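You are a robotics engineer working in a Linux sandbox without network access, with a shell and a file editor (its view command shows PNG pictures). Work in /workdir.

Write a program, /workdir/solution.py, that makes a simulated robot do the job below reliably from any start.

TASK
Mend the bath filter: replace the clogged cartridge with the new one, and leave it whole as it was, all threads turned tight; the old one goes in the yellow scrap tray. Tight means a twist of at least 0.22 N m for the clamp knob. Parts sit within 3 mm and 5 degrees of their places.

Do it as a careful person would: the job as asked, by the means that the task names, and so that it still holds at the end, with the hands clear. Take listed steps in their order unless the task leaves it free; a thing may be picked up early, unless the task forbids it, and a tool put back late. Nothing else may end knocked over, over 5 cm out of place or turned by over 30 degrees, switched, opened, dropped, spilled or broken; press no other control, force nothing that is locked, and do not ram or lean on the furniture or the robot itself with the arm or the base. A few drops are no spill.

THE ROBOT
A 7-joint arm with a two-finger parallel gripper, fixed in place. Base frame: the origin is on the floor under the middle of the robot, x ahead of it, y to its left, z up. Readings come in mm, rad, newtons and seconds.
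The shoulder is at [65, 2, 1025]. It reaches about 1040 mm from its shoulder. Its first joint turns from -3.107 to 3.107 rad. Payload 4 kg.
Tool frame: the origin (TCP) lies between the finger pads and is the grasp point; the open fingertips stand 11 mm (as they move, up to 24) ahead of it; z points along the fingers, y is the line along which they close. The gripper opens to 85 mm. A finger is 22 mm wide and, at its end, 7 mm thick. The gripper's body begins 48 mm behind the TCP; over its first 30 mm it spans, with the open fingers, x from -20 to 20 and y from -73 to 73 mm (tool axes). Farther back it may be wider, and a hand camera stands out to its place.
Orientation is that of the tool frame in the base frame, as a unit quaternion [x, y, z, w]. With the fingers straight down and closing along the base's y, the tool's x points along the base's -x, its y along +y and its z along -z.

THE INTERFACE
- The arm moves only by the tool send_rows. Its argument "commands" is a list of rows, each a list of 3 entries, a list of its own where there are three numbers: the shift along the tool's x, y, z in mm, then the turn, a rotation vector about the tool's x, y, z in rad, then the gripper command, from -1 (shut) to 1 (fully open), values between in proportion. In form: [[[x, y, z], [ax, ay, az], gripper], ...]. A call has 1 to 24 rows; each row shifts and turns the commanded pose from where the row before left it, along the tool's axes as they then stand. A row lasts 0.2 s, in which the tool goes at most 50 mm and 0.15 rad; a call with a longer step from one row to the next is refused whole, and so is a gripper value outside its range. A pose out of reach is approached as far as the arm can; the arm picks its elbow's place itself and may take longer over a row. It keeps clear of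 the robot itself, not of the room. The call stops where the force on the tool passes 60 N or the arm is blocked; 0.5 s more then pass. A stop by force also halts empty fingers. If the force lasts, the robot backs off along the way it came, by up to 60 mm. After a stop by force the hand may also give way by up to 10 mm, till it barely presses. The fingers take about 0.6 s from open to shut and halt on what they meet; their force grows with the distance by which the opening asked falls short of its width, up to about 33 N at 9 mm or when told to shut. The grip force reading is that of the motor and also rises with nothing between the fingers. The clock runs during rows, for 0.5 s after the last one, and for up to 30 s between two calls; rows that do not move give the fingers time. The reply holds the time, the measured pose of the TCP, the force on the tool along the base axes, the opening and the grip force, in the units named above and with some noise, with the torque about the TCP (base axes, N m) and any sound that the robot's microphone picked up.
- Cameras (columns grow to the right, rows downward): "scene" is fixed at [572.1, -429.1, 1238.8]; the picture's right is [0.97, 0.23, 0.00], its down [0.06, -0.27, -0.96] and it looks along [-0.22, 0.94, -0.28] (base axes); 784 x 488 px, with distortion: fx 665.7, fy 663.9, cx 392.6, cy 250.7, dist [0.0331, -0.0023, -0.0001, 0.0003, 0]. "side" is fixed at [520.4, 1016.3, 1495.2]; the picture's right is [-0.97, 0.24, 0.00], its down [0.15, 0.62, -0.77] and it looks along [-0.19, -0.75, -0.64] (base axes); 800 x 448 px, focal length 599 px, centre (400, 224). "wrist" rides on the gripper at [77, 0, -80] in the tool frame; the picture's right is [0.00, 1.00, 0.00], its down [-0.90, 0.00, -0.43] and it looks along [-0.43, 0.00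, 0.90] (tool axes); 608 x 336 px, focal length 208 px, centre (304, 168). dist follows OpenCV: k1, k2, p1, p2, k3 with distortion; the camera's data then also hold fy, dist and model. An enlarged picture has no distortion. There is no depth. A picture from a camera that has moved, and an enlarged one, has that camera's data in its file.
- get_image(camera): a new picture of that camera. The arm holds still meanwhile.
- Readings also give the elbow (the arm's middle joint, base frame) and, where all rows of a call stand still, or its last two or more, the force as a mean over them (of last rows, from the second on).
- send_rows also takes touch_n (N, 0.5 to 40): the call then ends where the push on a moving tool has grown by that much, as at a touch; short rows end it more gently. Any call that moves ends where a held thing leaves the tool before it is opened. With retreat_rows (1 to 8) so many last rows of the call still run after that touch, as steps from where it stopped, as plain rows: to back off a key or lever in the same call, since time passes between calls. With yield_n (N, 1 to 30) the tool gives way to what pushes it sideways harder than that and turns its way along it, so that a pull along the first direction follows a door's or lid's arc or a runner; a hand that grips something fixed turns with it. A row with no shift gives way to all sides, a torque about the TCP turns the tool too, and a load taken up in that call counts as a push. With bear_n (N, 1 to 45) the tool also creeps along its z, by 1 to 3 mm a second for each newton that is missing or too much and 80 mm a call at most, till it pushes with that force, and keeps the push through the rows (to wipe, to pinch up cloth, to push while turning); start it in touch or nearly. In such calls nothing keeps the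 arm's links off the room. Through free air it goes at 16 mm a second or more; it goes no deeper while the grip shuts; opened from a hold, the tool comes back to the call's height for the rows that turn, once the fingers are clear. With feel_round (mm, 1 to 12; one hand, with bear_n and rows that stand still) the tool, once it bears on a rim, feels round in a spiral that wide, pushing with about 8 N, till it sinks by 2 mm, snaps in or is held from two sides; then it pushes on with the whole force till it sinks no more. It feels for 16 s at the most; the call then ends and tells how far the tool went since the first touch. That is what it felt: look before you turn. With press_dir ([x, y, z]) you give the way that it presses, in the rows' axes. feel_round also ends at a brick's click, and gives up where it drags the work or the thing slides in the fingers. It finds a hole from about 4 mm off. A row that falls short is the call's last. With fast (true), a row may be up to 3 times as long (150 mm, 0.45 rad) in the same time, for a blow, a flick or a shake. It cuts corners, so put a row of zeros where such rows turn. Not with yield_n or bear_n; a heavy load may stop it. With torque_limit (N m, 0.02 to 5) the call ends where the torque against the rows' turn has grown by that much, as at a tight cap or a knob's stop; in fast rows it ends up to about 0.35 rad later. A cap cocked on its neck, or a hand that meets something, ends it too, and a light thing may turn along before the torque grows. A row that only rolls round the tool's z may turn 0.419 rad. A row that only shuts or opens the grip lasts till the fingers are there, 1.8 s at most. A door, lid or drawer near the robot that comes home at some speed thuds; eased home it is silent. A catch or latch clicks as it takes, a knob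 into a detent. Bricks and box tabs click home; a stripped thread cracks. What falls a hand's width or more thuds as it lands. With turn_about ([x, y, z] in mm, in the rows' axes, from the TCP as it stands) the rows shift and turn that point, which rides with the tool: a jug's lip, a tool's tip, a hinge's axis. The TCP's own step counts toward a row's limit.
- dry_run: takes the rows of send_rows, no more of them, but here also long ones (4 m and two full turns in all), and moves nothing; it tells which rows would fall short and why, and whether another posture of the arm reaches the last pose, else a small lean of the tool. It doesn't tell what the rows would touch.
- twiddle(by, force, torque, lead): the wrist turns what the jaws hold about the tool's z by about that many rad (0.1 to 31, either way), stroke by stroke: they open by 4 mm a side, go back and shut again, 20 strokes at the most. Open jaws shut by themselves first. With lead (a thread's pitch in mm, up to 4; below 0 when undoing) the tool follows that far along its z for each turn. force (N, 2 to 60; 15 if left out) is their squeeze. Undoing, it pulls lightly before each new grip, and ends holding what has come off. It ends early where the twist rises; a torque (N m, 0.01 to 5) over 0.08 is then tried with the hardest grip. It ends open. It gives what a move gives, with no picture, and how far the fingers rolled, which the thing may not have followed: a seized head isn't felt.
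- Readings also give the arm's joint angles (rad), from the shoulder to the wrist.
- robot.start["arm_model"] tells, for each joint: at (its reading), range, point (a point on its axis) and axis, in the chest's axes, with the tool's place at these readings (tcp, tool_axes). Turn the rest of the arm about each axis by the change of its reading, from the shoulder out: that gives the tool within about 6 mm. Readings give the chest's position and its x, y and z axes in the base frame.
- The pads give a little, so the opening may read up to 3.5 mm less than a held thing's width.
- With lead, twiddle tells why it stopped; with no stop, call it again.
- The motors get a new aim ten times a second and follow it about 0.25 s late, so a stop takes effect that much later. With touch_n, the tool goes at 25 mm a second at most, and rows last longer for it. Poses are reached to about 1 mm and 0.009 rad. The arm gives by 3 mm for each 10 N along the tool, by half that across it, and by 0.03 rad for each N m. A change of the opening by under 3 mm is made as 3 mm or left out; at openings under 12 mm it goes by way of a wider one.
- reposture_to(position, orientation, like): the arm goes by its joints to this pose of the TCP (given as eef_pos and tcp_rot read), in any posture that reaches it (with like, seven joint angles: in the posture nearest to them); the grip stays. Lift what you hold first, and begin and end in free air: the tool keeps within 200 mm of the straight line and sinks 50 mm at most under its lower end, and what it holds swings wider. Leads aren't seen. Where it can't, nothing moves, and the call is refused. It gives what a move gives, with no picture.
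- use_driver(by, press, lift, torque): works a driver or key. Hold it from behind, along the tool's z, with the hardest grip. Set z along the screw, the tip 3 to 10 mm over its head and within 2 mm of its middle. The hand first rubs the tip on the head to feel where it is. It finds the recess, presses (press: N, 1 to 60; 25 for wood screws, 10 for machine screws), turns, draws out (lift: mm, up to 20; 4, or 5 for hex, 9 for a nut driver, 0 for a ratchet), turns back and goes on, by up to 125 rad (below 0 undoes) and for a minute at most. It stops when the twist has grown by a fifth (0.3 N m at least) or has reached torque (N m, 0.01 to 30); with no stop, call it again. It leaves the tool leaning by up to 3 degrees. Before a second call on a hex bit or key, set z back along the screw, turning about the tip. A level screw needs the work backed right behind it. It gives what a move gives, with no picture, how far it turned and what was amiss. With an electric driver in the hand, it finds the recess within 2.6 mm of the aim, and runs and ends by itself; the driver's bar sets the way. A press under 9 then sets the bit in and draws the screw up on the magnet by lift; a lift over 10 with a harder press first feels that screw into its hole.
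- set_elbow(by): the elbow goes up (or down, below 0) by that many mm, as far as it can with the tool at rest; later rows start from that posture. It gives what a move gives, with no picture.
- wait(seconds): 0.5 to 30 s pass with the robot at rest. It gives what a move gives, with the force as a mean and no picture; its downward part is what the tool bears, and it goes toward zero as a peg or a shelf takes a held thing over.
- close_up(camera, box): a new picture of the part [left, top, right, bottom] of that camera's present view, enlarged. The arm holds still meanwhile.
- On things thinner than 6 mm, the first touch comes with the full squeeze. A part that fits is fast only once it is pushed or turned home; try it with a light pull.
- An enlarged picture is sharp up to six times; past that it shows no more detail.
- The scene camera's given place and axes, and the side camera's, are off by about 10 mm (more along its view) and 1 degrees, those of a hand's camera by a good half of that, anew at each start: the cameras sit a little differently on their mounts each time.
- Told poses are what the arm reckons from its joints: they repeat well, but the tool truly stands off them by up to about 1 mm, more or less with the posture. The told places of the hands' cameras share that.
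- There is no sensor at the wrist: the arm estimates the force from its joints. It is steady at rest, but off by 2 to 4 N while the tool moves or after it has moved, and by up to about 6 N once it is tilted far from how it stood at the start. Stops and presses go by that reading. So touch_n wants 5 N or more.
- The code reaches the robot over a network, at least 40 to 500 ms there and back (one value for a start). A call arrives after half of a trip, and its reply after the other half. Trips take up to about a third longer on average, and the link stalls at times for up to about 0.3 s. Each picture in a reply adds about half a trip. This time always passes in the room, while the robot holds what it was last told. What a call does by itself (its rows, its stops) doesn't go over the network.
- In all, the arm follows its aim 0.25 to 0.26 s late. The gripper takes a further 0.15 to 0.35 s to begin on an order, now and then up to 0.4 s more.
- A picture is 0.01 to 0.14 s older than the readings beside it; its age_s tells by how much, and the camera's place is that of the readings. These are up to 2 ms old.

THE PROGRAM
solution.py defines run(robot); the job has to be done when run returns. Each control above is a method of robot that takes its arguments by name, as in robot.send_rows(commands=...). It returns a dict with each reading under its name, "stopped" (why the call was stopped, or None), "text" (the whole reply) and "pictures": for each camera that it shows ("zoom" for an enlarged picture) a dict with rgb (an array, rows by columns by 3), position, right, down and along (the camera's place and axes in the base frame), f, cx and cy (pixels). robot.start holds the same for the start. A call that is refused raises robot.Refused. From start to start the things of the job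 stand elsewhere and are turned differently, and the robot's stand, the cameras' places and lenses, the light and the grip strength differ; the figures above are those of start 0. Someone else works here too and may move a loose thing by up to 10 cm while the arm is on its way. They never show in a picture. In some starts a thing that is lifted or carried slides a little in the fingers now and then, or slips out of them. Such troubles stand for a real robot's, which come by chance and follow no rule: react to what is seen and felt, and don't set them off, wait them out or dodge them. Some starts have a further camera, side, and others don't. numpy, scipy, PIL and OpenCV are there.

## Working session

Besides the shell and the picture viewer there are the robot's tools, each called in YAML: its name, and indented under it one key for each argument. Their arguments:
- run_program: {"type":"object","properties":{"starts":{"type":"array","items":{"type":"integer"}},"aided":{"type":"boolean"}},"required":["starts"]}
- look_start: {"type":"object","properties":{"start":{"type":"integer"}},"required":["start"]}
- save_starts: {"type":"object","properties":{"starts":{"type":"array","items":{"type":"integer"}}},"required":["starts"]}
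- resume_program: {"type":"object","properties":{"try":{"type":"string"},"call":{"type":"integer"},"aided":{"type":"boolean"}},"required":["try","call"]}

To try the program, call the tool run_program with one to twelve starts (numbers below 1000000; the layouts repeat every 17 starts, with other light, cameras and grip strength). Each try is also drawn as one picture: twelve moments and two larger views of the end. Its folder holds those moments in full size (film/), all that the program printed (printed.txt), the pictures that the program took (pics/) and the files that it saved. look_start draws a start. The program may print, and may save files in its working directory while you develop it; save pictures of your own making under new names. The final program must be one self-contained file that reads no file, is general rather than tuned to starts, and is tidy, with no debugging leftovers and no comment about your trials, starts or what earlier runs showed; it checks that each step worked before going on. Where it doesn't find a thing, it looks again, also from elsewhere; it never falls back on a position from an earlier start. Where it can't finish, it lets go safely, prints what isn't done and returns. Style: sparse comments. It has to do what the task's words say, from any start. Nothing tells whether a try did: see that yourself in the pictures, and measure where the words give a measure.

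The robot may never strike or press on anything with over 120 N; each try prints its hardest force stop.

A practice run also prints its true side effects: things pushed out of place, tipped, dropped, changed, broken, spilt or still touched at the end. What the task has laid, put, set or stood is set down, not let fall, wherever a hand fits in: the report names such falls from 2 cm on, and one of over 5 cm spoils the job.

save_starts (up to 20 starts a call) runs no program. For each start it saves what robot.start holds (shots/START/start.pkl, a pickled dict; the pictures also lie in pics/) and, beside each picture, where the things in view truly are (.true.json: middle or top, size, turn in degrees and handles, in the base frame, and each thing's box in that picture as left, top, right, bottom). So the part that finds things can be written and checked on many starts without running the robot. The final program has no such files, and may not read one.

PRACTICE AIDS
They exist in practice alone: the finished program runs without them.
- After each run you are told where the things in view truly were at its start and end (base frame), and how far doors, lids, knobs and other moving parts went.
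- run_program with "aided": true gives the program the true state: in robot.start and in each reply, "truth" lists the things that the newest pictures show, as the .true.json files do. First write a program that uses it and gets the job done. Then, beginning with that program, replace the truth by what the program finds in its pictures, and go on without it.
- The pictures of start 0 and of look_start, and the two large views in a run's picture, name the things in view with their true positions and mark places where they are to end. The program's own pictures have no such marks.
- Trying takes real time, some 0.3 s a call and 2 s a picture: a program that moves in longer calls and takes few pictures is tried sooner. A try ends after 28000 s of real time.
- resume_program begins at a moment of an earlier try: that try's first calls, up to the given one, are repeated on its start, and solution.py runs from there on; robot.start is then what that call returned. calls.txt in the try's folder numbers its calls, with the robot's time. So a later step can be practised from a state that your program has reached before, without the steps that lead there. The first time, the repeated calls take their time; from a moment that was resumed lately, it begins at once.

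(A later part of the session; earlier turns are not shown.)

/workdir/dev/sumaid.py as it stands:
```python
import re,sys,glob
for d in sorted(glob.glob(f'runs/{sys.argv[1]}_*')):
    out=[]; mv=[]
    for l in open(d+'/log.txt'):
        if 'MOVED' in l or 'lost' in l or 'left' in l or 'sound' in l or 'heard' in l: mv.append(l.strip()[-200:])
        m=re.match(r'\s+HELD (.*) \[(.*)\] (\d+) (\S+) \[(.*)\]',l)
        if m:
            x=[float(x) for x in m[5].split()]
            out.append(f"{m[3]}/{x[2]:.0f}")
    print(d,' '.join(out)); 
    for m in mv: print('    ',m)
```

run_program:
  starts: [7,12,14,15,16,1001,2002,3003,4004,5005,6006,7007]
  aided: true

```text
start 7: the program ran to its end; ended at 287 s after 184 calls; force stops 0; side effects: none; picture: runs/012_start7/film.png
truly, at the start (base frame, mm): new cartridge middle [618.0, 149.0, 810.0], turned 115.0 degrees; filter bowl middle [601.0, 347.0, 862.0], turned -45.0 degrees; clamp knob middle [601.0, 347.0, 941.0], turned -45.0 degrees; clogged cartridge middle [601.0, 347.0, 854.0], turned -45.0 degrees; yellow scrap tray top [451.0, 509.0, 764.0], turned -53.0 degrees
truly, at the end (base frame, mm): new cartridge middle [602.0, 347.0, 854.0], turned 133.0 degrees; filter bowl middle [600.0, 346.0, 862.0], turned -45.0 degrees; clamp knob middle [601.0, 347.0, 948.0], turned 129.0 degrees; clogged cartridge middle [451.0, 509.0, 814.0], turned -25.0 degrees; yellow scrap tray top [451.0, 509.0, 764.0], turned -53.0 degrees; filter base middle [601.0, 347.0, 850.0], turned -45.0 degrees; yellow scrap tray middle [451.0, 509.0, 777.0], turned -53.0 degrees; sponge middle [884.0, 347.0, 776.0]; stained cotton rag middle [783.0, 591.0, 763.0], its own corners [[538.0, 562.0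, 767.0], [797.0, 362.0, 764.0], [1006.0, 612.0, 765.0], [748.0, 812.0, 763.0]], 100% lying open

start 12: the program ran to its end; ended at 344 s after 193 calls; force stops 0; side effects: none; picture: runs/012_start12/film.png
truly, at the start (base frame, mm): new cartridge middle [708.0, 157.0, 810.0], turned 102.0 degrees; filter bowl middle [530.0, 276.0, 862.0], turned -45.0 degrees; clamp knob middle [530.0, 276.0, 941.0], turned -45.0 degrees; clogged cartridge middle [530.0, 276.0, 854.0], turned -45.0 degrees; yellow scrap tray top [321.0, 417.0, 764.0], turned -63.0 degrees; filter base middle [530.0, 276.0, 850.0], turned -45.0 degrees; yellow scrap tray middle [321.0, 417.0, 777.0], turned -63.0 degrees
truly, at the end (base frame, mm): new cartridge middle [530.0, 276.0, 854.0], turned 111.0 degrees; filter bowl middle [530.0, 276.0, 862.0], turned -44.0 degrees; clamp knob middle [530.0, 276.0, 948.0], turned 140.0 degrees; clogged cartridge middle [321.0, 417.0, 814.0], turned -17.0 degrees; yellow scrap tray top [321.0, 418.0, 764.0], turned -63.0 degrees; filter base middle [530.0, 276.0, 850.0], turned -45.0 degrees; yellow scrap tray middle [321.0, 418.0, 777.0], turned -63.0 degrees; sponge middle [813.0, 276.0, 776.0]; stained cotton rag middle [712.0, 520.0, 763.0], its own corners [[468.0, 491.0, 767.0], [726.0, 292.0, 764.0], [936.0, 541.0, 765.0], [677.0, 741.0, 763.0]], 100% lying open

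start 14: the program ran to its end; ended at 330 s after 189 calls; force stops 0; side effects: none; picture: runs/012_start14/film.png
truly, at the start (base frame, mm): new cartridge middle [758.0, 262.0, 810.0], turned -86.0 degrees; filter bowl middle [566.0, 382.0, 862.0], turned -45.0 degrees; clamp knob middle [566.0, 382.0, 941.0], turned -45.0 degrees; clogged cartridge middle [566.0, 382.0, 854.0], turned -45.0 degrees; yellow scrap tray top [362.0, 562.0, 764.0], turned -39.0 degrees
truly, at the end (base frame, mm): new cartridge middle [566.0, 382.0, 854.0], turned -69.0 degrees; filter bowl middle [566.0, 382.0, 862.0], turned -45.0 degrees; clamp knob middle [566.0, 382.0, 948.0], turned 135.0 degrees; clogged cartridge middle [360.0, 561.0, 814.0], turned -20.0 degrees; yellow scrap tray top [362.0, 562.0, 764.0], turned -39.0 degrees; filter base middle [566.0, 382.0, 850.0], turned -45.0 degrees; yellow scrap tray middle [362.0, 562.0, 777.0], turned -39.0 degrees; sponge middle [849.0, 382.0, 776.0]; stained cotton rag middle [748.0, 626.0, 763.0], its own corners [[503.0, 597.0, 767.0], [761.0, 397.0, 764.0], [971.0, 647.0, 765.0], [713.0, 847.0, 763.0]], 100% lying open

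start 15: the program ran to its end; ended at 324 s after 191 calls; force stops 0; side effects: none; picture: runs/012_start15/film.png
truly, at the start (base frame, mm): new cartridge middle [668.0, 141.0, 810.0], turned -95.0 degrees; filter bowl middle [530.0, 276.0, 862.0], turned -45.0 degrees; clamp knob middle [530.0, 276.0, 941.0], turned -45.0 degrees; clogged cartridge middle [530.0, 276.0, 854.0], turned -45.0 degrees; yellow scrap tray top [308.0, 417.0, 764.0], turned -56.0 degrees
truly, at the end (base frame, mm): new cartridge middle [530.0, 276.0, 854.0], turned -75.0 degrees; filter bowl middle [530.0, 276.0, 862.0], turned -43.0 degrees; clamp knob middle [530.0, 276.0, 948.0], turned 126.0 degrees; clogged cartridge middle [309.0, 420.0, 814.0], turned -15.0 degrees; yellow scrap tray top [308.0, 417.0, 764.0], turned -56.0 degrees; filter base middle [530.0, 276.0, 850.0], turned -45.0 degrees; yellow scrap tray middle [308.0, 417.0, 777.0], turned -56.0 degrees; sponge middle [813.0, 276.0, 776.0]; stained cotton rag middle [712.0, 520.0, 763.0], its own corners [[468.0, 491.0, 767.0], [726.0, 292.0, 764.0], [936.0, 541.0, 765.0], [677.0, 741.0, 763.0]], 100% lying open

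start 16: the program ran to its end; ended at 322 s after 184 calls; force stops 0; side effects: none; picture: runs/012_start16/film.png
truly, at the start (base frame, mm): new cartridge middle [561.0, 142.0, 810.0], turned -37.0 degrees; filter bowl middle [424.0, 311.0, 862.0], turned -45.0 degrees; clamp knob middle [424.0, 311.0, 941.0], turned -45.0 degrees; clogged cartridge middle [424.0, 311.0, 854.0], turned -45.0 degrees; yellow scrap tray top [261.0, 437.0, 764.0], turned -52.0 degrees; filter base middle [424.0, 311.0, 850.0], turned -45.0 degrees
truly, at the end (base frame, mm): new cartridge middle [423.0, 311.0, 854.0], turned -12.0 degrees; filter bowl middle [424.0, 311.0, 862.0], turned -45.0 degrees; clamp knob middle [424.0, 311.0, 948.0], turned 136.0 degrees; clogged cartridge middle [261.0, 437.0, 814.0], turned -20.0 degrees; yellow scrap tray top [261.0, 437.0, 764.0], turned -52.0 degrees; filter base middle [424.0, 311.0, 850.0], turned -45.0 degrees; yellow scrap tray middle [261.0, 437.0, 777.0], turned -52.0 degrees; sponge middle [707.0, 311.0, 776.0]; stained cotton rag middle [606.0, 555.0, 763.0], its own corners [[362.0, 526.0, 767.0], [620.0, 327.0, 764.0], [829.0, 576.0, 765.0], [571.0, 777.0, 763.0]], 100% lying open

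start 1001: the program ran to its end; ended at 277 s after 190 calls; force stops 0; side effects: none; picture: runs/012_start1001/film.png
truly, at the start (base frame, mm): new cartridge middle [668.0, 141.0, 810.0], turned -95.0 degrees; filter bowl middle [530.0, 276.0, 862.0], turned -45.0 degrees; clamp knob middle [530.0, 276.0, 941.0], turned -45.0 degrees; clogged cartridge middle [530.0, 276.0, 854.0], turned -45.0 degrees; yellow scrap tray top [308.0, 417.0, 764.0], turned -56.0 degrees
truly, at the end (base frame, mm): new cartridge middle [530.0, 277.0, 854.0], turned -77.0 degrees; filter bowl middle [530.0, 276.0, 862.0], turned -44.0 degrees; clamp knob middle [530.0, 276.0, 948.0], turned 134.0 degrees; clogged cartridge middle [308.0, 416.0, 814.0], turned -15.0 degrees; yellow scrap tray top [308.0, 417.0, 764.0], turned -56.0 degrees; filter base middle [530.0, 276.0, 850.0], turned -45.0 degrees; yellow scrap tray middle [308.0, 417.0, 777.0], turned -56.0 degrees; sponge middle [813.0, 276.0, 776.0]; stained cotton rag middle [712.0, 520.0, 763.0], its own corners [[468.0, 491.0, 767.0], [726.0, 292.0, 764.0], [936.0, 541.0, 765.0], [677.0, 741.0, 763.0]], 100% lying open

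start 2002: the program ran to its end; ended at 216 s after 129 calls; force stops 0; side effects: none; picture: runs/012_start2002/film.png
truly, at the start (base frame, mm): new cartridge middle [785.0, 202.0, 810.0], turned 177.0 degrees; filter bowl middle [636.0, 311.0, 862.0], turned -45.0 degrees; clamp knob middle [636.0, 311.0, 941.0], turned -45.0 degrees; clogged cartridge middle [636.0, 311.0, 854.0], turned -45.0 degrees; yellow scrap tray top [418.0, 492.0, 764.0], turned -40.0 degrees; yellow scrap tray middle [418.0, 492.0, 777.0], turned -40.0 degrees; filter base middle [636.0, 311.0, 850.0], turned -45.0 degrees
truly, at the end (base frame, mm): new cartridge middle [781.0, 247.0, 788.0], turned -165.0 degrees; filter bowl middle [650.0, 106.0, 826.0], turned -62.0 degrees; clamp knob middle [442.0, 308.0, 773.0], turned -109.0 degrees; clogged cartridge middle [418.0, 492.0, 814.0], turned -20.0 degrees; yellow scrap tray top [418.0, 493.0, 764.0], turned -40.0 degrees; sponge middle [919.0, 311.0, 776.0]; filter base middle [636.0, 311.0, 850.0], turned -45.0 degrees; pen middle [1046.0, 439.0, 765.0], turned 30.0 degrees; stained cotton rag middle [818.0, 555.0, 763.0], its own corners [[574.0, 527.0, 767.0], [832.0, 327.0, 764.0], [1042.0, 577.0, 765.0], [783.0, 777.0, 763.0]], 100% lying open; hand brush middle [1110.0, 347.0, 799.0], turned 43.0 degrees

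start 3003: the program ran to its end; ended at 205 s after 82 calls; force stops 0; side effects: none; picture: runs/012_start3003/film.png
truly, at the start (base frame, mm): new cartridge middle [791.0, 181.0, 810.0], turned -142.0 degrees; filter bowl middle [601.0, 347.0, 862.0], turned -45.0 degrees; clamp knob middle [601.0, 347.0, 941.0], turned -45.0 degrees; clogged cartridge middle [601.0, 347.0, 854.0], turned -45.0 degrees; yellow scrap tray top [382.0, 490.0, 764.0], turned -67.0 degrees; filter base middle [601.0, 347.0, 850.0], turned -45.0 degrees
truly, at the end (base frame, mm): new cartridge middle [791.0, 181.0, 810.0], turned -142.0 degrees; filter bowl middle [601.0, 347.0, 862.0], turned -41.0 degrees; clamp knob middle [205.0, 560.0, 773.0], turned -74.0 degrees; clogged cartridge middle [601.0, 347.0, 854.0], turned -45.0 degrees; yellow scrap tray top [382.0, 490.0, 764.0], turned -67.0 degrees; filter base middle [601.0, 347.0, 850.0], turned -45.0 degrees; yellow scrap tray middle [382.0, 490.0, 777.0], turned -67.0 degrees; sponge middle [884.0, 347.0, 776.0]; stained cotton rag middle [783.0, 591.0, 763.0], its own corners [[538.0, 562.0, 767.0], [797.0, 362.0, 764.0], [1006.0, 612.0, 765.0], [748.0, 812.0, 763.0]], 100% lying open

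start 4004: the program ran to its end; ended at 336 s after 193 calls; force stops 0; side effects: none; picture: runs/012_start4004/film.png
truly, at the start (base frame, mm): new cartridge middle [685.0, 103.0, 810.0], turned -43.0 degrees; filter bowl middle [495.0, 241.0, 862.0], turned -45.0 degrees; clamp knob middle [495.0, 241.0, 941.0], turned -45.0 degrees; clogged cartridge middle [495.0, 241.0, 854.0], turned -45.0 degrees; yellow scrap tray top [282.0, 344.0, 764.0], turned -83.0 degrees; yellow scrap tray middle [282.0, 344.0, 777.0], turned -83.0 degrees; filter base middle [495.0, 241.0, 850.0], turned -45.0 degrees
truly, at the end (base frame, mm): new cartridge middle [495.0, 241.0, 854.0], turned -15.0 degrees; filter bowl middle [496.0, 241.0, 862.0], turned -45.0 degrees; clamp knob middle [495.0, 241.0, 948.0], turned -56.0 degrees; clogged cartridge middle [281.0, 344.0, 814.0], turned -17.0 degrees; yellow scrap tray top [282.0, 345.0, 764.0], turned -83.0 degrees; filter base middle [495.0, 241.0, 850.0], turned -45.0 degrees; yellow scrap tray middle [282.0, 345.0, 777.0], turned -83.0 degrees; sponge middle [778.0, 241.0, 776.0]; stained cotton rag middle [677.0, 484.0, 763.0], its own corners [[432.0, 456.0, 767.0], [691.0, 256.0, 764.0], [900.0, 506.0, 765.0], [642.0, 706.0, 763.0]], 100% lying open

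start 5005: the program ran to its end; ended at 306 s after 196 calls; force stops 0; side effects: none; picture: runs/012_start5005/film.png
truly, at the start (base frame, mm): new cartridge middle [618.0, 149.0, 810.0], turned 115.0 degrees; filter bowl middle [601.0, 347.0, 862.0], turned -45.0 degrees; clamp knob middle [601.0, 347.0, 941.0], turned -45.0 degrees; clogged cartridge middle [601.0, 347.0, 854.0], turned -45.0 degrees; yellow scrap tray top [451.0, 509.0, 764.0], turned -53.0 degrees
truly, at the end (base frame, mm): new cartridge middle [600.0, 348.0, 854.0], turned 138.0 degrees; filter bowl middle [601.0, 347.0, 862.0], turned -45.0 degrees; clamp knob middle [601.0, 347.0, 948.0], turned -50.0 degrees; clogged cartridge middle [450.0, 509.0, 814.0], turned -24.0 degrees; yellow scrap tray top [451.0, 510.0, 764.0], turned -53.0 degrees; filter base middle [601.0, 347.0, 850.0], turned -45.0 degrees; yellow scrap tray middle [451.0, 510.0, 777.0], turned -53.0 degrees; sponge middle [884.0, 347.0, 776.0]; stained cotton rag middle [783.0, 591.0, 763.0], its own corners [[538.0, 562.0, 767.0], [797.0, 362.0, 764.0], [1006.0, 612.0, 765.0], [748.0, 812.0, 763.0]], 100% lying open

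start 6006: the program ran to its end; ended at 303 s after 194 calls; force stops 0; side effects: none; picture: runs/012_start6006/film.png
truly, at the start (base frame, mm): new cartridge middle [614.0, 275.0, 810.0], turned 28.0 degrees; filter bowl middle [460.0, 346.0, 862.0], turned -45.0 degrees; clamp knob middle [460.0, 346.0, 941.0], turned -45.0 degrees; clogged cartridge middle [460.0, 346.0, 854.0], turned -45.0 degrees; yellow scrap tray top [279.0, 533.0, 764.0], turned -50.0 degrees
truly, at the end (base frame, mm): new cartridge middle [460.0, 346.0, 854.0], turned 43.0 degrees; filter bowl middle [460.0, 346.0, 862.0], turned -45.0 degrees; clamp knob middle [460.0, 346.0, 948.0], turned 151.0 degrees; clogged cartridge middle [278.0, 533.0, 814.0], turned -18.0 degrees; yellow scrap tray top [279.0, 534.0, 764.0], turned -50.0 degrees; filter base middle [460.0, 346.0, 850.0], turned -45.0 degrees; yellow scrap tray middle [279.0, 534.0, 777.0], turned -50.0 degrees; sponge middle [742.0, 346.0, 776.0]; stained cotton rag middle [642.0, 590.0, 763.0], its own corners [[397.0, 562.0, 767.0], [655.0, 362.0, 764.0], [865.0, 611.0, 765.0], [607.0, 812.0, 763.0]], 100% lying open

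start 7007: the program ran to its end; ended at 290 s after 192 calls; force stops 0; side effects: none; picture: runs/012_start7007/film.png
truly, at the start (base frame, mm): new cartridge middle [758.0, 126.0, 810.0], turned 17.0 degrees; filter bowl middle [601.0, 276.0, 862.0], turned -45.0 degrees; clamp knob middle [601.0, 276.0, 941.0], turned -45.0 degrees; clogged cartridge middle [601.0, 276.0, 854.0], turned -45.0 degrees; yellow scrap tray top [370.0, 396.0, 764.0], turned -81.0 degrees; yellow scrap tray middle [370.0, 396.0, 777.0], turned -81.0 degrees
truly, at the end (base frame, mm): new cartridge middle [601.0, 276.0, 854.0], turned 35.0 degrees; filter bowl middle [601.0, 276.0, 862.0], turned -45.0 degrees; clamp knob middle [601.0, 276.0, 948.0], turned 123.0 degrees; clogged cartridge middle [370.0, 396.0, 814.0], turned -21.0 degrees; yellow scrap tray top [370.0, 396.0, 764.0], turned -81.0 degrees; filter base middle [601.0, 276.0, 850.0], turned -45.0 degrees; yellow scrap tray middle [370.0, 396.0, 777.0], turned -81.0 degrees; sponge middle [884.0, 276.0, 776.0]; stained cotton rag middle [783.0, 520.0, 763.0], its own corners [[539.0, 491.0, 767.0], [797.0, 291.0, 764.0], [1006.0, 541.0, 765.0], [748.0, 741.0, 763.0]], 100% lying open
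```

```bash
cd /workdir; python3 dev/sumaid.py 012
```

```text
runs/012_start1001 0/-17 0/-17 0/-18 0/-17 0/-76 0/-77 0/-76 0/-77 0/-46 0/-46 0/-46 0/-50 0/-47 0/-46 0/-47 0/-46 0/-46 0/-76 0/-76 0/-76 0/-76 0/-76 1/-15 1/-14 1/-15 1/-14 0/-15 0/-14
runs/012_start12 0/-18 0/-17 0/-17 0/-17 0/-75 0/-76 0/-76 0/-76 0/-46 0/-46 0/-47 0/-46 0/-46 0/-47 0/-47 0/-47 0/-47 0/-76 0/-76 0/-75 0/-76 0/-76 1/-15 1/-15 1/-15 1/-15 0/-16 0/-15
     MOVED new cartridge [708. 157. 860.] [630. 174. 860.]
runs/012_start14 0/-17 0/-17 0/-17 0/-16 0/-77 0/-76 0/-76 0/-76 0/-46 0/-46 0/-46 0/-46 0/-47 0/-46 0/-47 0/-47 0/-47 0/-76 0/-76 0/-76 0/-76 0/-76 1/-15 1/-15 1/-15 1/-15 0/-15 0/-14
runs/012_start15 0/-17 0/-16 1/-16 1/-17 0/-76 0/-76 0/-76 0/-76 0/-47 0/-47 3/-52 3/-52 0/-46 0/-47 0/-46 0/-46 0/-46 0/-77 0/-76 0/-77 0/-76 0/-77 1/-16 1/-17 1/-16 1/-17 1/-17 0/-16
runs/012_start16 0/-17 0/-16 0/-16 0/-16 0/-77 0/-77 0/-76 0/-77 0/-46 0/-46 0/-47 0/-46 0/-46 0/-45 0/-45 0/-45 0/-46 0/-75 0/-73 0/-75 0/-75 0/-75 1/-15 1/-15 1/-14 1/-15 0/-16 0/-15
runs/012_start2002 0/-17 0/-17 0/-17 0/-17 0/-77 0/-76 0/-77 0/-88 0/-46 0/-46 0/-46 0/-46 0/-46 90/-180
     'stopped': 'stopped in row 4: the held thing left the tool; the commanded pose is now the measured one', 'stopped in row 4': 'the held thing left the tool; the commanded pose is now the measured one'}
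     lost
runs/012_start3003 0/-17 0/-17 0/-17 0/-17 0/-76 0/-106
     'stopped': 'stopped in row 1: the held thing left the tool; the commanded pose is now the measured one', 'stopped in row 1': 'the held thing left the tool; the commanded pose is now the measured one'}
     lost
runs/012_start4004 0/-18 0/-18 0/-17 0/-16 0/-76 0/-75 0/-77 0/-76 0/-46 0/-46 0/-50 0/-50 0/-46 0/-46 3/-51 3/-51 2/-51 0/-75 0/-76 0/-75 0/-75 0/-76 1/-15 1/-16 1/-14 0/-15 0/-15 0/-14
runs/012_start5005 0/-17 0/-17 0/-17 0/-18 0/-76 0/-76 0/-77 0/-76 0/-46 0/-45 0/-46 1/-45 0/-46 0/-46 0/-46 1/-46 0/-47 0/-75 0/-76 0/-76 0/-76 0/-76 1/-15 1/-15 1/-14 0/-15 0/-15 0/-15
     MOVED new cartridge [618. 149. 860.] [644. 100. 860.]
runs/012_start6006 0/-16 0/-15 0/-15 0/-16 0/-76 0/-76 0/-76 0/-77 0/-46 0/-46 0/-47 0/-48 0/-45 0/-45 0/-45 0/-46 0/-46 0/-76 0/-77 0/-76 0/-76 0/-76 1/-15 1/-15 0/-12 1/-12 1/-12 0/-12
runs/012_start7 0/-17 0/-16 1/-17 1/-17 0/-75 0/-75 0/-75 0/-75 0/-46 0/-46 0/-46 0/-47 0/-47 0/-46 0/-46 0/-46 0/-47 0/-76 0/-76 0/-77 0/-76 0/-76 0/-15 0/-15 0/-15 0/-15 0/-16 0/-15
runs/012_start7007 0/-16 0/-17 1/-16 0/-18 0/-76 0/-76 0/-77 0/-76 0/-46 0/-45 0/-46 0/-46 0/-46 0/-46 0/-46 0/-46 0/-46 0/-76 0/-76 0/-75 1/-76 0/-76 0/-16 0/-15 0/-15 0/-16 0/-16 0/-15
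```

```bash
cd /workdir; f(){ sed 's/ j \[[^]]*\]//; s/the force on the tool changed.*/touch/; s/, .stopped in row.*//' | cut -c1-250; }; tail -n 8 runs/012_start2002/log.txt | f; echo; tail -n 8 runs/012_start3003/log.txt | f; echo; grep -B3 -A3 'HELD low.*-8[78]' runs/012_start2002/log.txt | f; echo;  grep -B4 -A3 'HELD over \[.*\] 3 ' runs/012_start15/log.txt | f; echo; grep -B4 -A8 'HELD over stud \[.*\] 3 ' runs/012_start4004/log.txt | f;  grep -B3 -A1 'HELD over stud.*-1[12]\.' runs/012_start6006/log.txt | f
```

```text
go [783.6 200.5 856.4] t 208.0 p [785.0, 201.8, 855.9] F [0.3, 1.2, -1.1] T [-0.08, -0.09, -0.09] open 85.2 0.0 {}
grip t 209.8 p [785.2, 202.0, 856.3] F [0.4, 0.9, -0.4] T [-0.05, -0.05, -0.02] open 54.8 32.6 {}
  HELD got new cartridge [785.0, 202.0, 810.0] 0 177.0 [ -0.2   0.  -46.3]
go [785. 202. 881.] t 211.1 p [785.1, 202.2, 880.9] F [-0.1, 0.7, -0.6] T [0.15, -0.03, -0.1] open 54.8 32.0 {}
go [ 785.  202. 1055.] t 212.5 p [785.2, 202.4, 967.6] F [-1.2, -0.5, 0.2] T [0.14, -0.17, 0.24] open 0.0 0.1 {'stopped': 'stopped in row 4: the held thing left the tool; the commanded pose is now the measured one'
  HELD up new cartridge [781.0, 247.0, 788.0] 90 -165.0 [  -4.2   44.6 -179.6]
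{'name': 'new cartridge', 'centre': [781.0, 247.0, 788.0], 'size': [56.0, 56.0, 100.0], 'yaw': -165.0, 'tilt': 90, 'foot_top_z': [759.0, 817.0]}
lost

go [601.7 347.3 936.8] t 193.0 p [601.3, 347.3, 937.9] F [-1.9, 0.4, 2.0] T [-0.28, -0.25, 0.12] open 62.0 0.0 {}
grip t 195.3 p [601.4, 347.1, 938.3] F [-1.9, 0.0, 2.4] T [-0.16, -0.26, 0.09] open 37.3 32.8 {}
  HELD got filter bowl [601.0, 347.0, 862.0] 0 -45.0 [ -0.4  -0.1 -76.3]
go [601. 347. 963.] t 197.6 p [601.1, 347.7, 963.7] F [-0.8, 0.2, 0.2] T [0.06, -0.04, 0.12] open 37.3 0.1 {}
go [ 601.  347. 1095.] t 198.6 p [601.0, 347.4, 968.2] F [-0.1, 0.1, 0.1] T [0.1, -0.1, -0.15] open 0.0 23.4 {'stopped': 'stopped in row 1: the held thing left the tool; the commanded pose is now the measured one'
  HELD up filter bowl [601.0, 347.0, 862.0] 0 -41.0 [   0.    -0.4 -106.2]
{'name': 'filter bowl', 'centre': [601.0, 347.0, 862.0], 'size': [80.0, 80.0, 132.0], 'yaw': -41.0, 'tilt': 0, 'foot_top_z': [796.0, 928.0]}
lost

go [ 650.1  105.9 1095. ] t 171.8 p [649.8, 105.5, 1095.0] F [-0.3, 0.8, -3.1] T [0.01, -0.04, -0.01] open 36.4 32.5 {}
  HELD over [649.0, 106.0, 1018.0] 0 -63.0 [ -0.8   0.5 -77. ]
go [650.1 105.9 915. ] t 173.4 p [649.8, 105.6, 913.7] F [-0.3, -1.7, -3.2] T [0.31, -0.19, 0.01] open 36.0 33.2 {}
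  HELD low [649.0, 106.0, 826.0] 0 -62.0 [ -0.8   0.4 -87.7]
go [650.1 105.9 891. ] t 174.7 p [650.7, 106.7, 913.0] F [-0.7, -1.7, -1.6] T [0.24, -0.26, -0.03] open 36.0 32.4 {'stopped': "stopped in row 1: touch
grip t 175.8 p [649.8, 105.6, 913.1] F [0.2, -1.6, -1.4] T [0.27, -0.11, -0.02] open 62.8 0.2 {}
go [ 650.7  106.7 1000. ] t 176.8 p [650.0, 105.6, 999.6] F [-0.5, 0.1, -0.8] T [0.04, -0.05, -0.01] open 62.8 0.1 {}

go [531. 276. 925.] t 206.3 p [531.7, 276.2, 925.8] F [0.1, 0.9, -2.9] T [-0.09, -0.18, -0.02] open 54.0 41.4 {}
go [ 531.  276. 1055.] t 208.3 p [531.4, 276.0, 1055.7] F [0.1, -0.7, -3.6] T [0.23, -0.1, 0.0] open 54.0 41.4 {}
  HELD up clogged cartridge [531.0, 276.0, 1009.0] 0 -45.0 [ -0.4   0.  -46.7]
go [ 308.  417. 1055.] t 211.4 p [308.6, 417.5, 1055.5] F [0.0, -0.5, -2.5] T [0.19, -0.13, -0.11] open 54.0 41.7 {}
  HELD over [309.0, 418.0, 1004.0] 3 -16.0 [  0.4   0.5 -51.5]
go [308.  417.  879.5] t 213.6 p [308.6, 416.9, 880.8] F [-0.5, 0.1, -2.7] T [0.08, -0.04, -0.01] open 54.0 41.6 {}
  HELD low [309.0, 418.0, 829.0] 3 -16.0 [  0.4   1.1 -51.8]
go [308.  417.  855.5] t 215.9 p [307.7, 417.3, 867.0] F [-0.5, 0.2, 0.1] T [-0.01, -0.21, -0.01] open 54.0 41.6 {'stopped': "stopped in row 1: touch

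go [685. 103. 881.] t 243.7 p [684.1, 103.2, 880.7] F [-0.8, -1.2, -2.5] T [0.12, -0.2, 0.12] open 55.1 34.9 {}
go [ 685.  103. 1055.] t 245.9 p [683.7, 103.7, 1054.8] F [0.2, -0.5, -0.8] T [-0.06, -0.07, 0.19] open 55.1 34.3 {}
  HELD up new cartridge [684.0, 103.0, 1009.0] 0 -42.0 [  0.3  -0.7 -45.8]
go [ 495.  241. 1055.] t 248.5 p [494.5, 242.4, 1055.1] F [0.5, -0.7, -1.8] T [0.12, 0.08, 0.15] open 54.1 31.1 {}
  HELD over stud [495.0, 242.0, 1004.0] 3 -17.0 [  0.5  -0.4 -51.1]
go [495. 241. 930.] t 251.2 p [495.6, 242.4, 929.9] F [-0.7, -2.2, -0.4] T [0.37, -0.14, 0.31] open 54.1 31.3 {}
go [494.4 239.6 930.1] t 252.3 p [495.4, 241.1, 929.6] F [-0.6, -1.2, -1.0] T [0.31, -0.12, 0.26] open 54.1 31.2 {}
go [494.  239.5 930.5] t 253.3 p [494.5, 240.3, 930.8] F [-0.7, -0.5, -1.6] T [0.28, -0.1, 0.25] open 54.1 31.3 {}
go [494.5 240.2 929.7] t 254.4 p [495.2, 241.0, 929.0] F [1.5, -1.3, -2.7] T [0.35, 0.2, 0.24] open 54.1 31.0 {}
  HELD on stud [495.0, 241.0, 878.0] 3 -16.0 [ -0.2   0.  -51. ]
go [495. 241. 885.] t 257.1 p [494.3, 241.3, 906.2] F [-0.1, -2.4, 2.7] T [0.16, 0.26, 0.23] open 54.1 31.4 {'stopped': "stopped in row 1: touch
  HELD seated [494.0, 241.0, 855.0] 2 -16.0 [ -0.3  -0.3 -51.2]
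grip t 259.1 p [495.1, 241.9, 906.2] F [0.4, -2.0, 2.5] T [0.28, 0.08, 0.2] open 85.1 0.1 {}
go [ 638.  137. 1000.] t 281.1 p [637.1, 135.7, 999.6] F [-0.2, -0.8, -0.8] T [0.03, 0.0, -0.06] open 41.6 41.7 {}
  HELD up clamp knob [638.0, 136.0, 985.0] 1 -129.0 [  0.9   0.3 -14.6]
go [ 460.  346. 1000.] t 285.9 p [459.5, 346.3, 1000.2] F [1.6, -2.5, -0.3] T [0.39, 0.33, 0.01] open 40.3 38.4 {}
  HELD over stud [460.0, 347.0, 988.0] 0 20.0 [  0.5   0.7 -12.2]
go [460. 346. 975.] t 287.4 p [460.2, 345.4, 974.9] F [0.3, -2.2, -1.2] T [0.26, 0.1, 0.08] open 40.3 38.0 {}
```

```bash
cd /workdir; ls; ls dev runs | head -100; cat dev/aid.py
```

```text
dev
ls_starts.py
pics
runs
shots
solution.py
start0
dev:
aid.py
base.py
e1.py
fk.py
mont.py
ortho.py
sm.py
sumaid.py

runs:
002_start0
003_start0
004_start0
005_start0
006_start0
007_start0
008_start0
009_start0
010_start1
010_start10
010_start11
010_start13
010_start2
010_start3
010_start4
010_start5
010_start6
010_start7
010_start8
010_start9
011_start15
011_start7
012_start1001
012_start12
012_start14
012_start15
012_start16
012_start2002
012_start3003
012_start4004
012_start5005
012_start6006
012_start7
012_start7007
import numpy as np, pickle
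from scipy.spatial.transform import Rotation as Rot
LOG=open('log.txt','w')
def print(*a): LOG.write(' '.join(str(x) for x in a)+'\n'); LOG.flush()
UP = np.array([0,0,1.]); SH = np.array([65,2,1025.])
def rz(a): return Rot.from_euler('z', a).as_matrix()
def aim(az, lean=0, roll=0):
    return rz(az) @ Rot.from_euler('y', -lean).as_matrix() @ rz(roll) @ np.diag([1., -1., -1.])
def bearing(p): return np.arctan2(p[1]-SH[1], p[0]-SH[0])
def reach(p, R): return np.linalg.norm(p - 310*R[:,2] - SH)
def project(c, P):
    d = np.asarray(P, float) - c['position']
    z = d @ c['along']
    return np.stack([c['cx'] + c['f'] * (d @ c['right']) / z, c['cy'] + c['f'] * (d @ c['down']) / z], -1)
class Arm:
    def __init__(s, robot):
        s.r = robot; s.last = robot.start; s.g = 1.0; s.shots=[]; s.sync(); s.T={}
    @property
    def p(s): return np.array(s.last['eef_pos'], float)
    @property
    def R(s): return Rot.from_quat(s.last['tcp_rot']).as_matrix()
    def sync(s): s.cp, s.cR = s.p, s.R
    def note(s, tag):
        l = s.last
        print(tag, 't', l['time'], 'p', l['eef_pos'], 'F', l['force'], 'T', l['wrist_torque'], 'open', l['opening'], l['gripper_force'], 'j', np.round(l['joint angles'],2).tolist(), {k:v for k,v in l.items() if v is not None and k not in ('text','time','eef_pos','tcp_rot','force','wrist_torque','opening','gripper_force','joint angles','elbow','chest position','chest axes','truth','pictures','mean force') and not k.startswith('joints allow')})
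    def go(s, p, R=None, step=45, turn=0.14, **kw):
        p = np.array(p, float); R = s.cR if R is None else R
        p0, R0 = s.cp, s.cR
        rv = Rot.from_matrix(R0.T @ R).as_rotvec()
        n = int(max(1, np.ceil(np.linalg.norm(p - p0) / step), np.ceil(np.linalg.norm(rv) / turn)))
        rows = [[((R0 @ Rot.from_rotvec(rv * i / n).as_matrix()).T @ (p - p0) / n).tolist(), (rv / n).tolist(), s.g] for i in range(n)]
        s.cp, s.cR = p, R
        for i in range(0, len(rows), 24):
            s.last = s.r.send_rows(commands=rows[i:i+24], **kw)
            if s.last['stopped'] or np.linalg.norm(s.p-p)>8 and i+24>=len(rows): s.sync(); break
        s.note('go ' + str(np.round(p,1)))
        return s.last['stopped']
    def settle(s, p, R):
        for i in range(3):
            e = p - s.p; E = R @ s.R.T
            if np.linalg.norm(e) < 0.6 and Rot.from_matrix(E).magnitude() < 0.005: break
            s.go(s.cp + e, E @ s.cR)
        s.cp, s.cR = p, R
    def grip(s, w):
        s.g = w/42.5-1
        s.last = s.r.send_rows(commands=[[[0,0,0],[0,0,0],s.g]])
        s.note('grip')
    def shot(s, tag, cam='wrist', box=None):
        r = s.r.get_image(camera=cam) if box is None else s.r.close_up(camera=cam, box=box)
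        c = list(r['pictures'].values())[0]
        s.shots.append(dict(tag=tag, cam=c, truth=r.get('truth'), p=s.p, R=s.R, opening=s.last['opening'], joints=s.last['joint angles']))
        for t in r.get('truth',[]): s.T[t['name']]=t
        return c
    def zoom(s, tag, P, half):
        c = dict(position=s.p+s.R@[77,0,-80], right=s.R@[0,1,0], down=s.R@[-.9026,0,-.4305], along=s.R@[-.4305,0,.9026], f=208.3,cx=304,cy=168)
        x, y = project(c, P); h = min(168, max(28, half*208.3/((P-c['position'])@c['along'])))
        hx = min(304,h*608/336)
        x = np.clip(x, hx, 608-hx); y = np.clip(y, h, 336-h)
        return s.shot(tag, 'wrist', [int(x-hx), int(y-h), int(x+hx), int(y+h)])
    def where(s, n):
        t = s.T[n]; return np.array([*t['centre'][:2], t['foot_top_z'][1]])
    def held(s, n, tag):
        s.zoom(tag, s.p-[0,0,25], 55)
        t = s.T[n]; print('  HELD', tag, t['centre'], t['tilt'], t['yaw'], np.round(np.array(t['centre'])-s.p,1))
        if np.linalg.norm(np.array(t['centre'])-s.p)>95 or s.last['opening']<20:
            s.r.wait(seconds=3); s.shot('lost'); s.shot('lost','scene'); print(s.T[n]); raise RuntimeError('lost')

def run(robot):
    a = Arm(robot)
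    try: job(a, robot)
    except RuntimeError as e: print(e)
    finally: pickle.dump(a.shots, open('shots.pkl','wb'))

def job(a, robot):
    for t in robot.start['truth']: a.T[t['name']]=t
    k = a.where('clamp knob'); az = bearing(k)
    ray = np.array([np.cos(az), np.sin(az), 0])
    R = aim(az, 0.36); p = SH + ray*567; p[2]=1132
    a.last = robot.reposture_to(position=p.tolist(), orientation=Rot.from_matrix(R).as_quat().tolist(), like=[az,0.36,0,1.2,0,1.22,0]); a.cp,a.cR=p,R
    a.note('survey'); a.shot('survey')
    for i,(lean, roll, h) in enumerate([(0.4,0,110),(0,0,60),(0,2.0,30),(0,-2.0,30),(0,0,30)]):
        R = aim(az, lean, roll)
        if abs(roll)>1 and roll<0: a.go(k+h*UP, aim(az))
        a.go(k+h*UP, R); a.zoom('cal', k, 32)
    r0 = -1.57; r0 += (np.radians(a.T['clamp knob']['yaw']+30) - az - r0 + np.pi/6) % (np.pi/3) - np.pi/6
    R = aim(az,0,r0)
    a.go(k+30*UP, R); a.grip(58)
    a.go(k+4*UP, R, step=15); a.settle(k+4*UP, R)
    a.zoom('atknob', k, 35)
    Z=[0,0,0]; op=54/42.5-1
    for i in range(20):
        a.last = robot.send_rows(commands=[[Z,Z,-1]]+[[Z,[0,0,-np.pi/8],-1]]*8+[[[0,0,-0.6],Z,-1],[Z,Z,-1]]); a.note('turn')
        z0=a.p[2]
        a.last = robot.send_rows(commands=[[[0,0,-5],Z,-1],[Z,Z,-1]]); a.note('pull')
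        if a.p[2]-z0>3 and a.last['force'][2]>-4: break
        a.last = robot.send_rows(commands=[[[0,0,5],Z,-1],[Z,Z,op]]+[[Z,[0,0,np.pi/8],op]]*8)
    a.g=-1; a.sync(); R=aim(az)
    a.held('clamp knob','knob0')
    a.go(k+65*UP, step=15); a.go(k+65*UP, R)
    a.held('clamp knob','knob1')
    u = np.array([1,-1,0])/2**.5; v = np.array([1,1,0])/2**.5
    def carry(n, spot, R, h, zfloor=760):
        a.go([*spot[:2], a.cp[2]], R)
        a.held(n, 'over')
        d = a.p[2]-a.T[n]['foot_top_z'][0]
        a.go([*spot[:2], zfloor+d+12], R)
        a.held(n, 'low')
        a.go([*spot[:2], zfloor+d-12], R, touch_n=6)
    def fetch(n, R, dz, w, up):
        for i in range(4):
            P = a.where(n)
            Rn = R(P)
            a.go([*P[:2], max(a.cp[2],1000)] if i==0 else [*P[:2], P[2]+60], Rn)
            if i==0: a.shot('high '+n); P=a.where(n); a.go([*P[:2], P[2]+60], Rn)
            a.zoom('pre '+n, P, 45)
            if np.linalg.norm(a.where(n)-P)<3: break
            print('  MOVED', n, P, a.where(n))
        a.grip(w)
        a.go(P+dz*UP, Rn, step=20); a.settle(P+dz*UP, Rn)
        a.zoom('at '+n, P, 45)
        if np.linalg.norm(a.where(n)-P)>3: print('  MOVED LATE', n, P, a.where(n))
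        a.grip(0)
        a.held(n, 'got '+n)
        a.go(a.cp+25*UP, step=10)
        a.go([*a.cp[:2], up], step=25)
        a.held(n, 'up '+n)
    def leaned(P, z, lo=0.12):
        for t in np.arange(lo,0.8,0.02):
            if reach(np.array([*P[:2], z]), aim(bearing(P), t))<718: return aim(bearing(P), t)
    def tray():
        t=a.T['yellow scrap tray']; return np.array(t.get('top',t.get('centre')))
    def spot(extra):
        U,V=np.meshgrid(np.arange(-500,360,5.),np.arange(-200,130,5.)); P=k+U[...,None]*u+V[...,None]*v
        d=lambda q:np.linalg.norm((P-q)[...,:2],axis=-1)
        c=np.min([V+200+25,365-U,130-V,np.hypot(np.maximum(abs(U)-105,0),np.maximum(abs(V)-60,0)),d(tray())-100,d(a.where('new cartridge'))-50]+[d(q)-r for q,r in extra],0)
        sc=np.minimum(c,90)-0.02*d(k)-np.maximum(d(SH)-660,0)
        return P.reshape(-1,3)[sc.argmax()]
    bs = spot([]); ks = spot([(bs,70)])
    carry('clamp knob', ks, aim(bearing(ks)), 26)
    a.grip(62); a.go([*a.cp[:2], 1000]); a.shot('parked knob')
    Rb = leaned(k, 1115)
    fetch('filter bowl', lambda P: Rb, 10, 62, 1095)
    carry('filter bowl', bs, rz(bearing(bs)-az)@Rb, 132)
    a.grip(62); a.go([*a.cp[:2], 1000]); a.shot('parked bowl')
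    fetch('clogged cartridge', lambda P: Rb, -4, 85, 1055)
    a.shot('tray')
    tr = tray()
    carry('clogged cartridge', tr, rz(bearing(tr)-az)@Rb, 100, 764)
    a.grip(85); a.go([*a.cp[:2], 1000]); a.shot('parked old')
    fetch('new cartridge', lambda P: leaned(P,1055), -4, 85, 1055)
    lean = np.arccos(-a.cR[2,2]); R = aim(az, lean)
    a.go([*k[:2], 1055], R); a.held('new cartridge','over stud')
    a.go([*k[:2], 930], R, step=20); a.settle(a.cp, R); a.held('new cartridge','on stud')
    a.go([*k[:2], 885], R, touch_n=8); a.held('new cartridge','seated')
    a.grip(85); a.go([*k[:2], 1000]); a.zoom('fitted', k-50*UP, 50); print(a.T['new cartridge'])
    fetch('filter bowl', lambda P: rz(bearing(P)-az)@Rb, 10, 62, 1095)
    a.go([*k[:2], 1095], Rb); a.held('filter bowl','over stud')
    a.go([*k[:2], 985], Rb, step=20); a.settle(a.cp, Rb); a.held('filter bowl','on stud')
    a.go([*k[:2], 925], Rb, touch_n=8); a.held('filter bowl','seated')
    a.grip(62); a.go([*k[:2], 1000]); a.zoom('fitted', k-26*UP, 50); print(a.T['filter bowl'])
    fetch('clamp knob', lambda P: aim(bearing(P)), 2, 62, 1000)
    R = aim(az, 0, 2.0)
    a.go([*k[:2], 1000], R); a.held('clamp knob','over stud')
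    a.go([*k[:2], 975], R, step=20); a.settle(a.cp, R); a.held('clamp knob','on stud')
    a.go([*k[:2], 955], R, touch_n=6); a.held('clamp knob','seated')
    a.last = robot.send_rows(commands=[[[0,0,0],[0,0,0.2],-1]]*20, bear_n=6); a.note('start'); a.sync(); a.held('clamp knob','started')
    a.grip(58)
    for i in range(0):
        a.last = robot.twiddle(by=31, force=20, lead=1.25, torque=0.4); a.note('twiddle'); a.sync()
        a.shot('tw'); print(a.T['clamp knob'])
        if a.last['stopped']: break
    a.g=1
    a.go(a.cp+70*UP); a.zoom('end', k, 40); print(a.T['clamp knob'])
```

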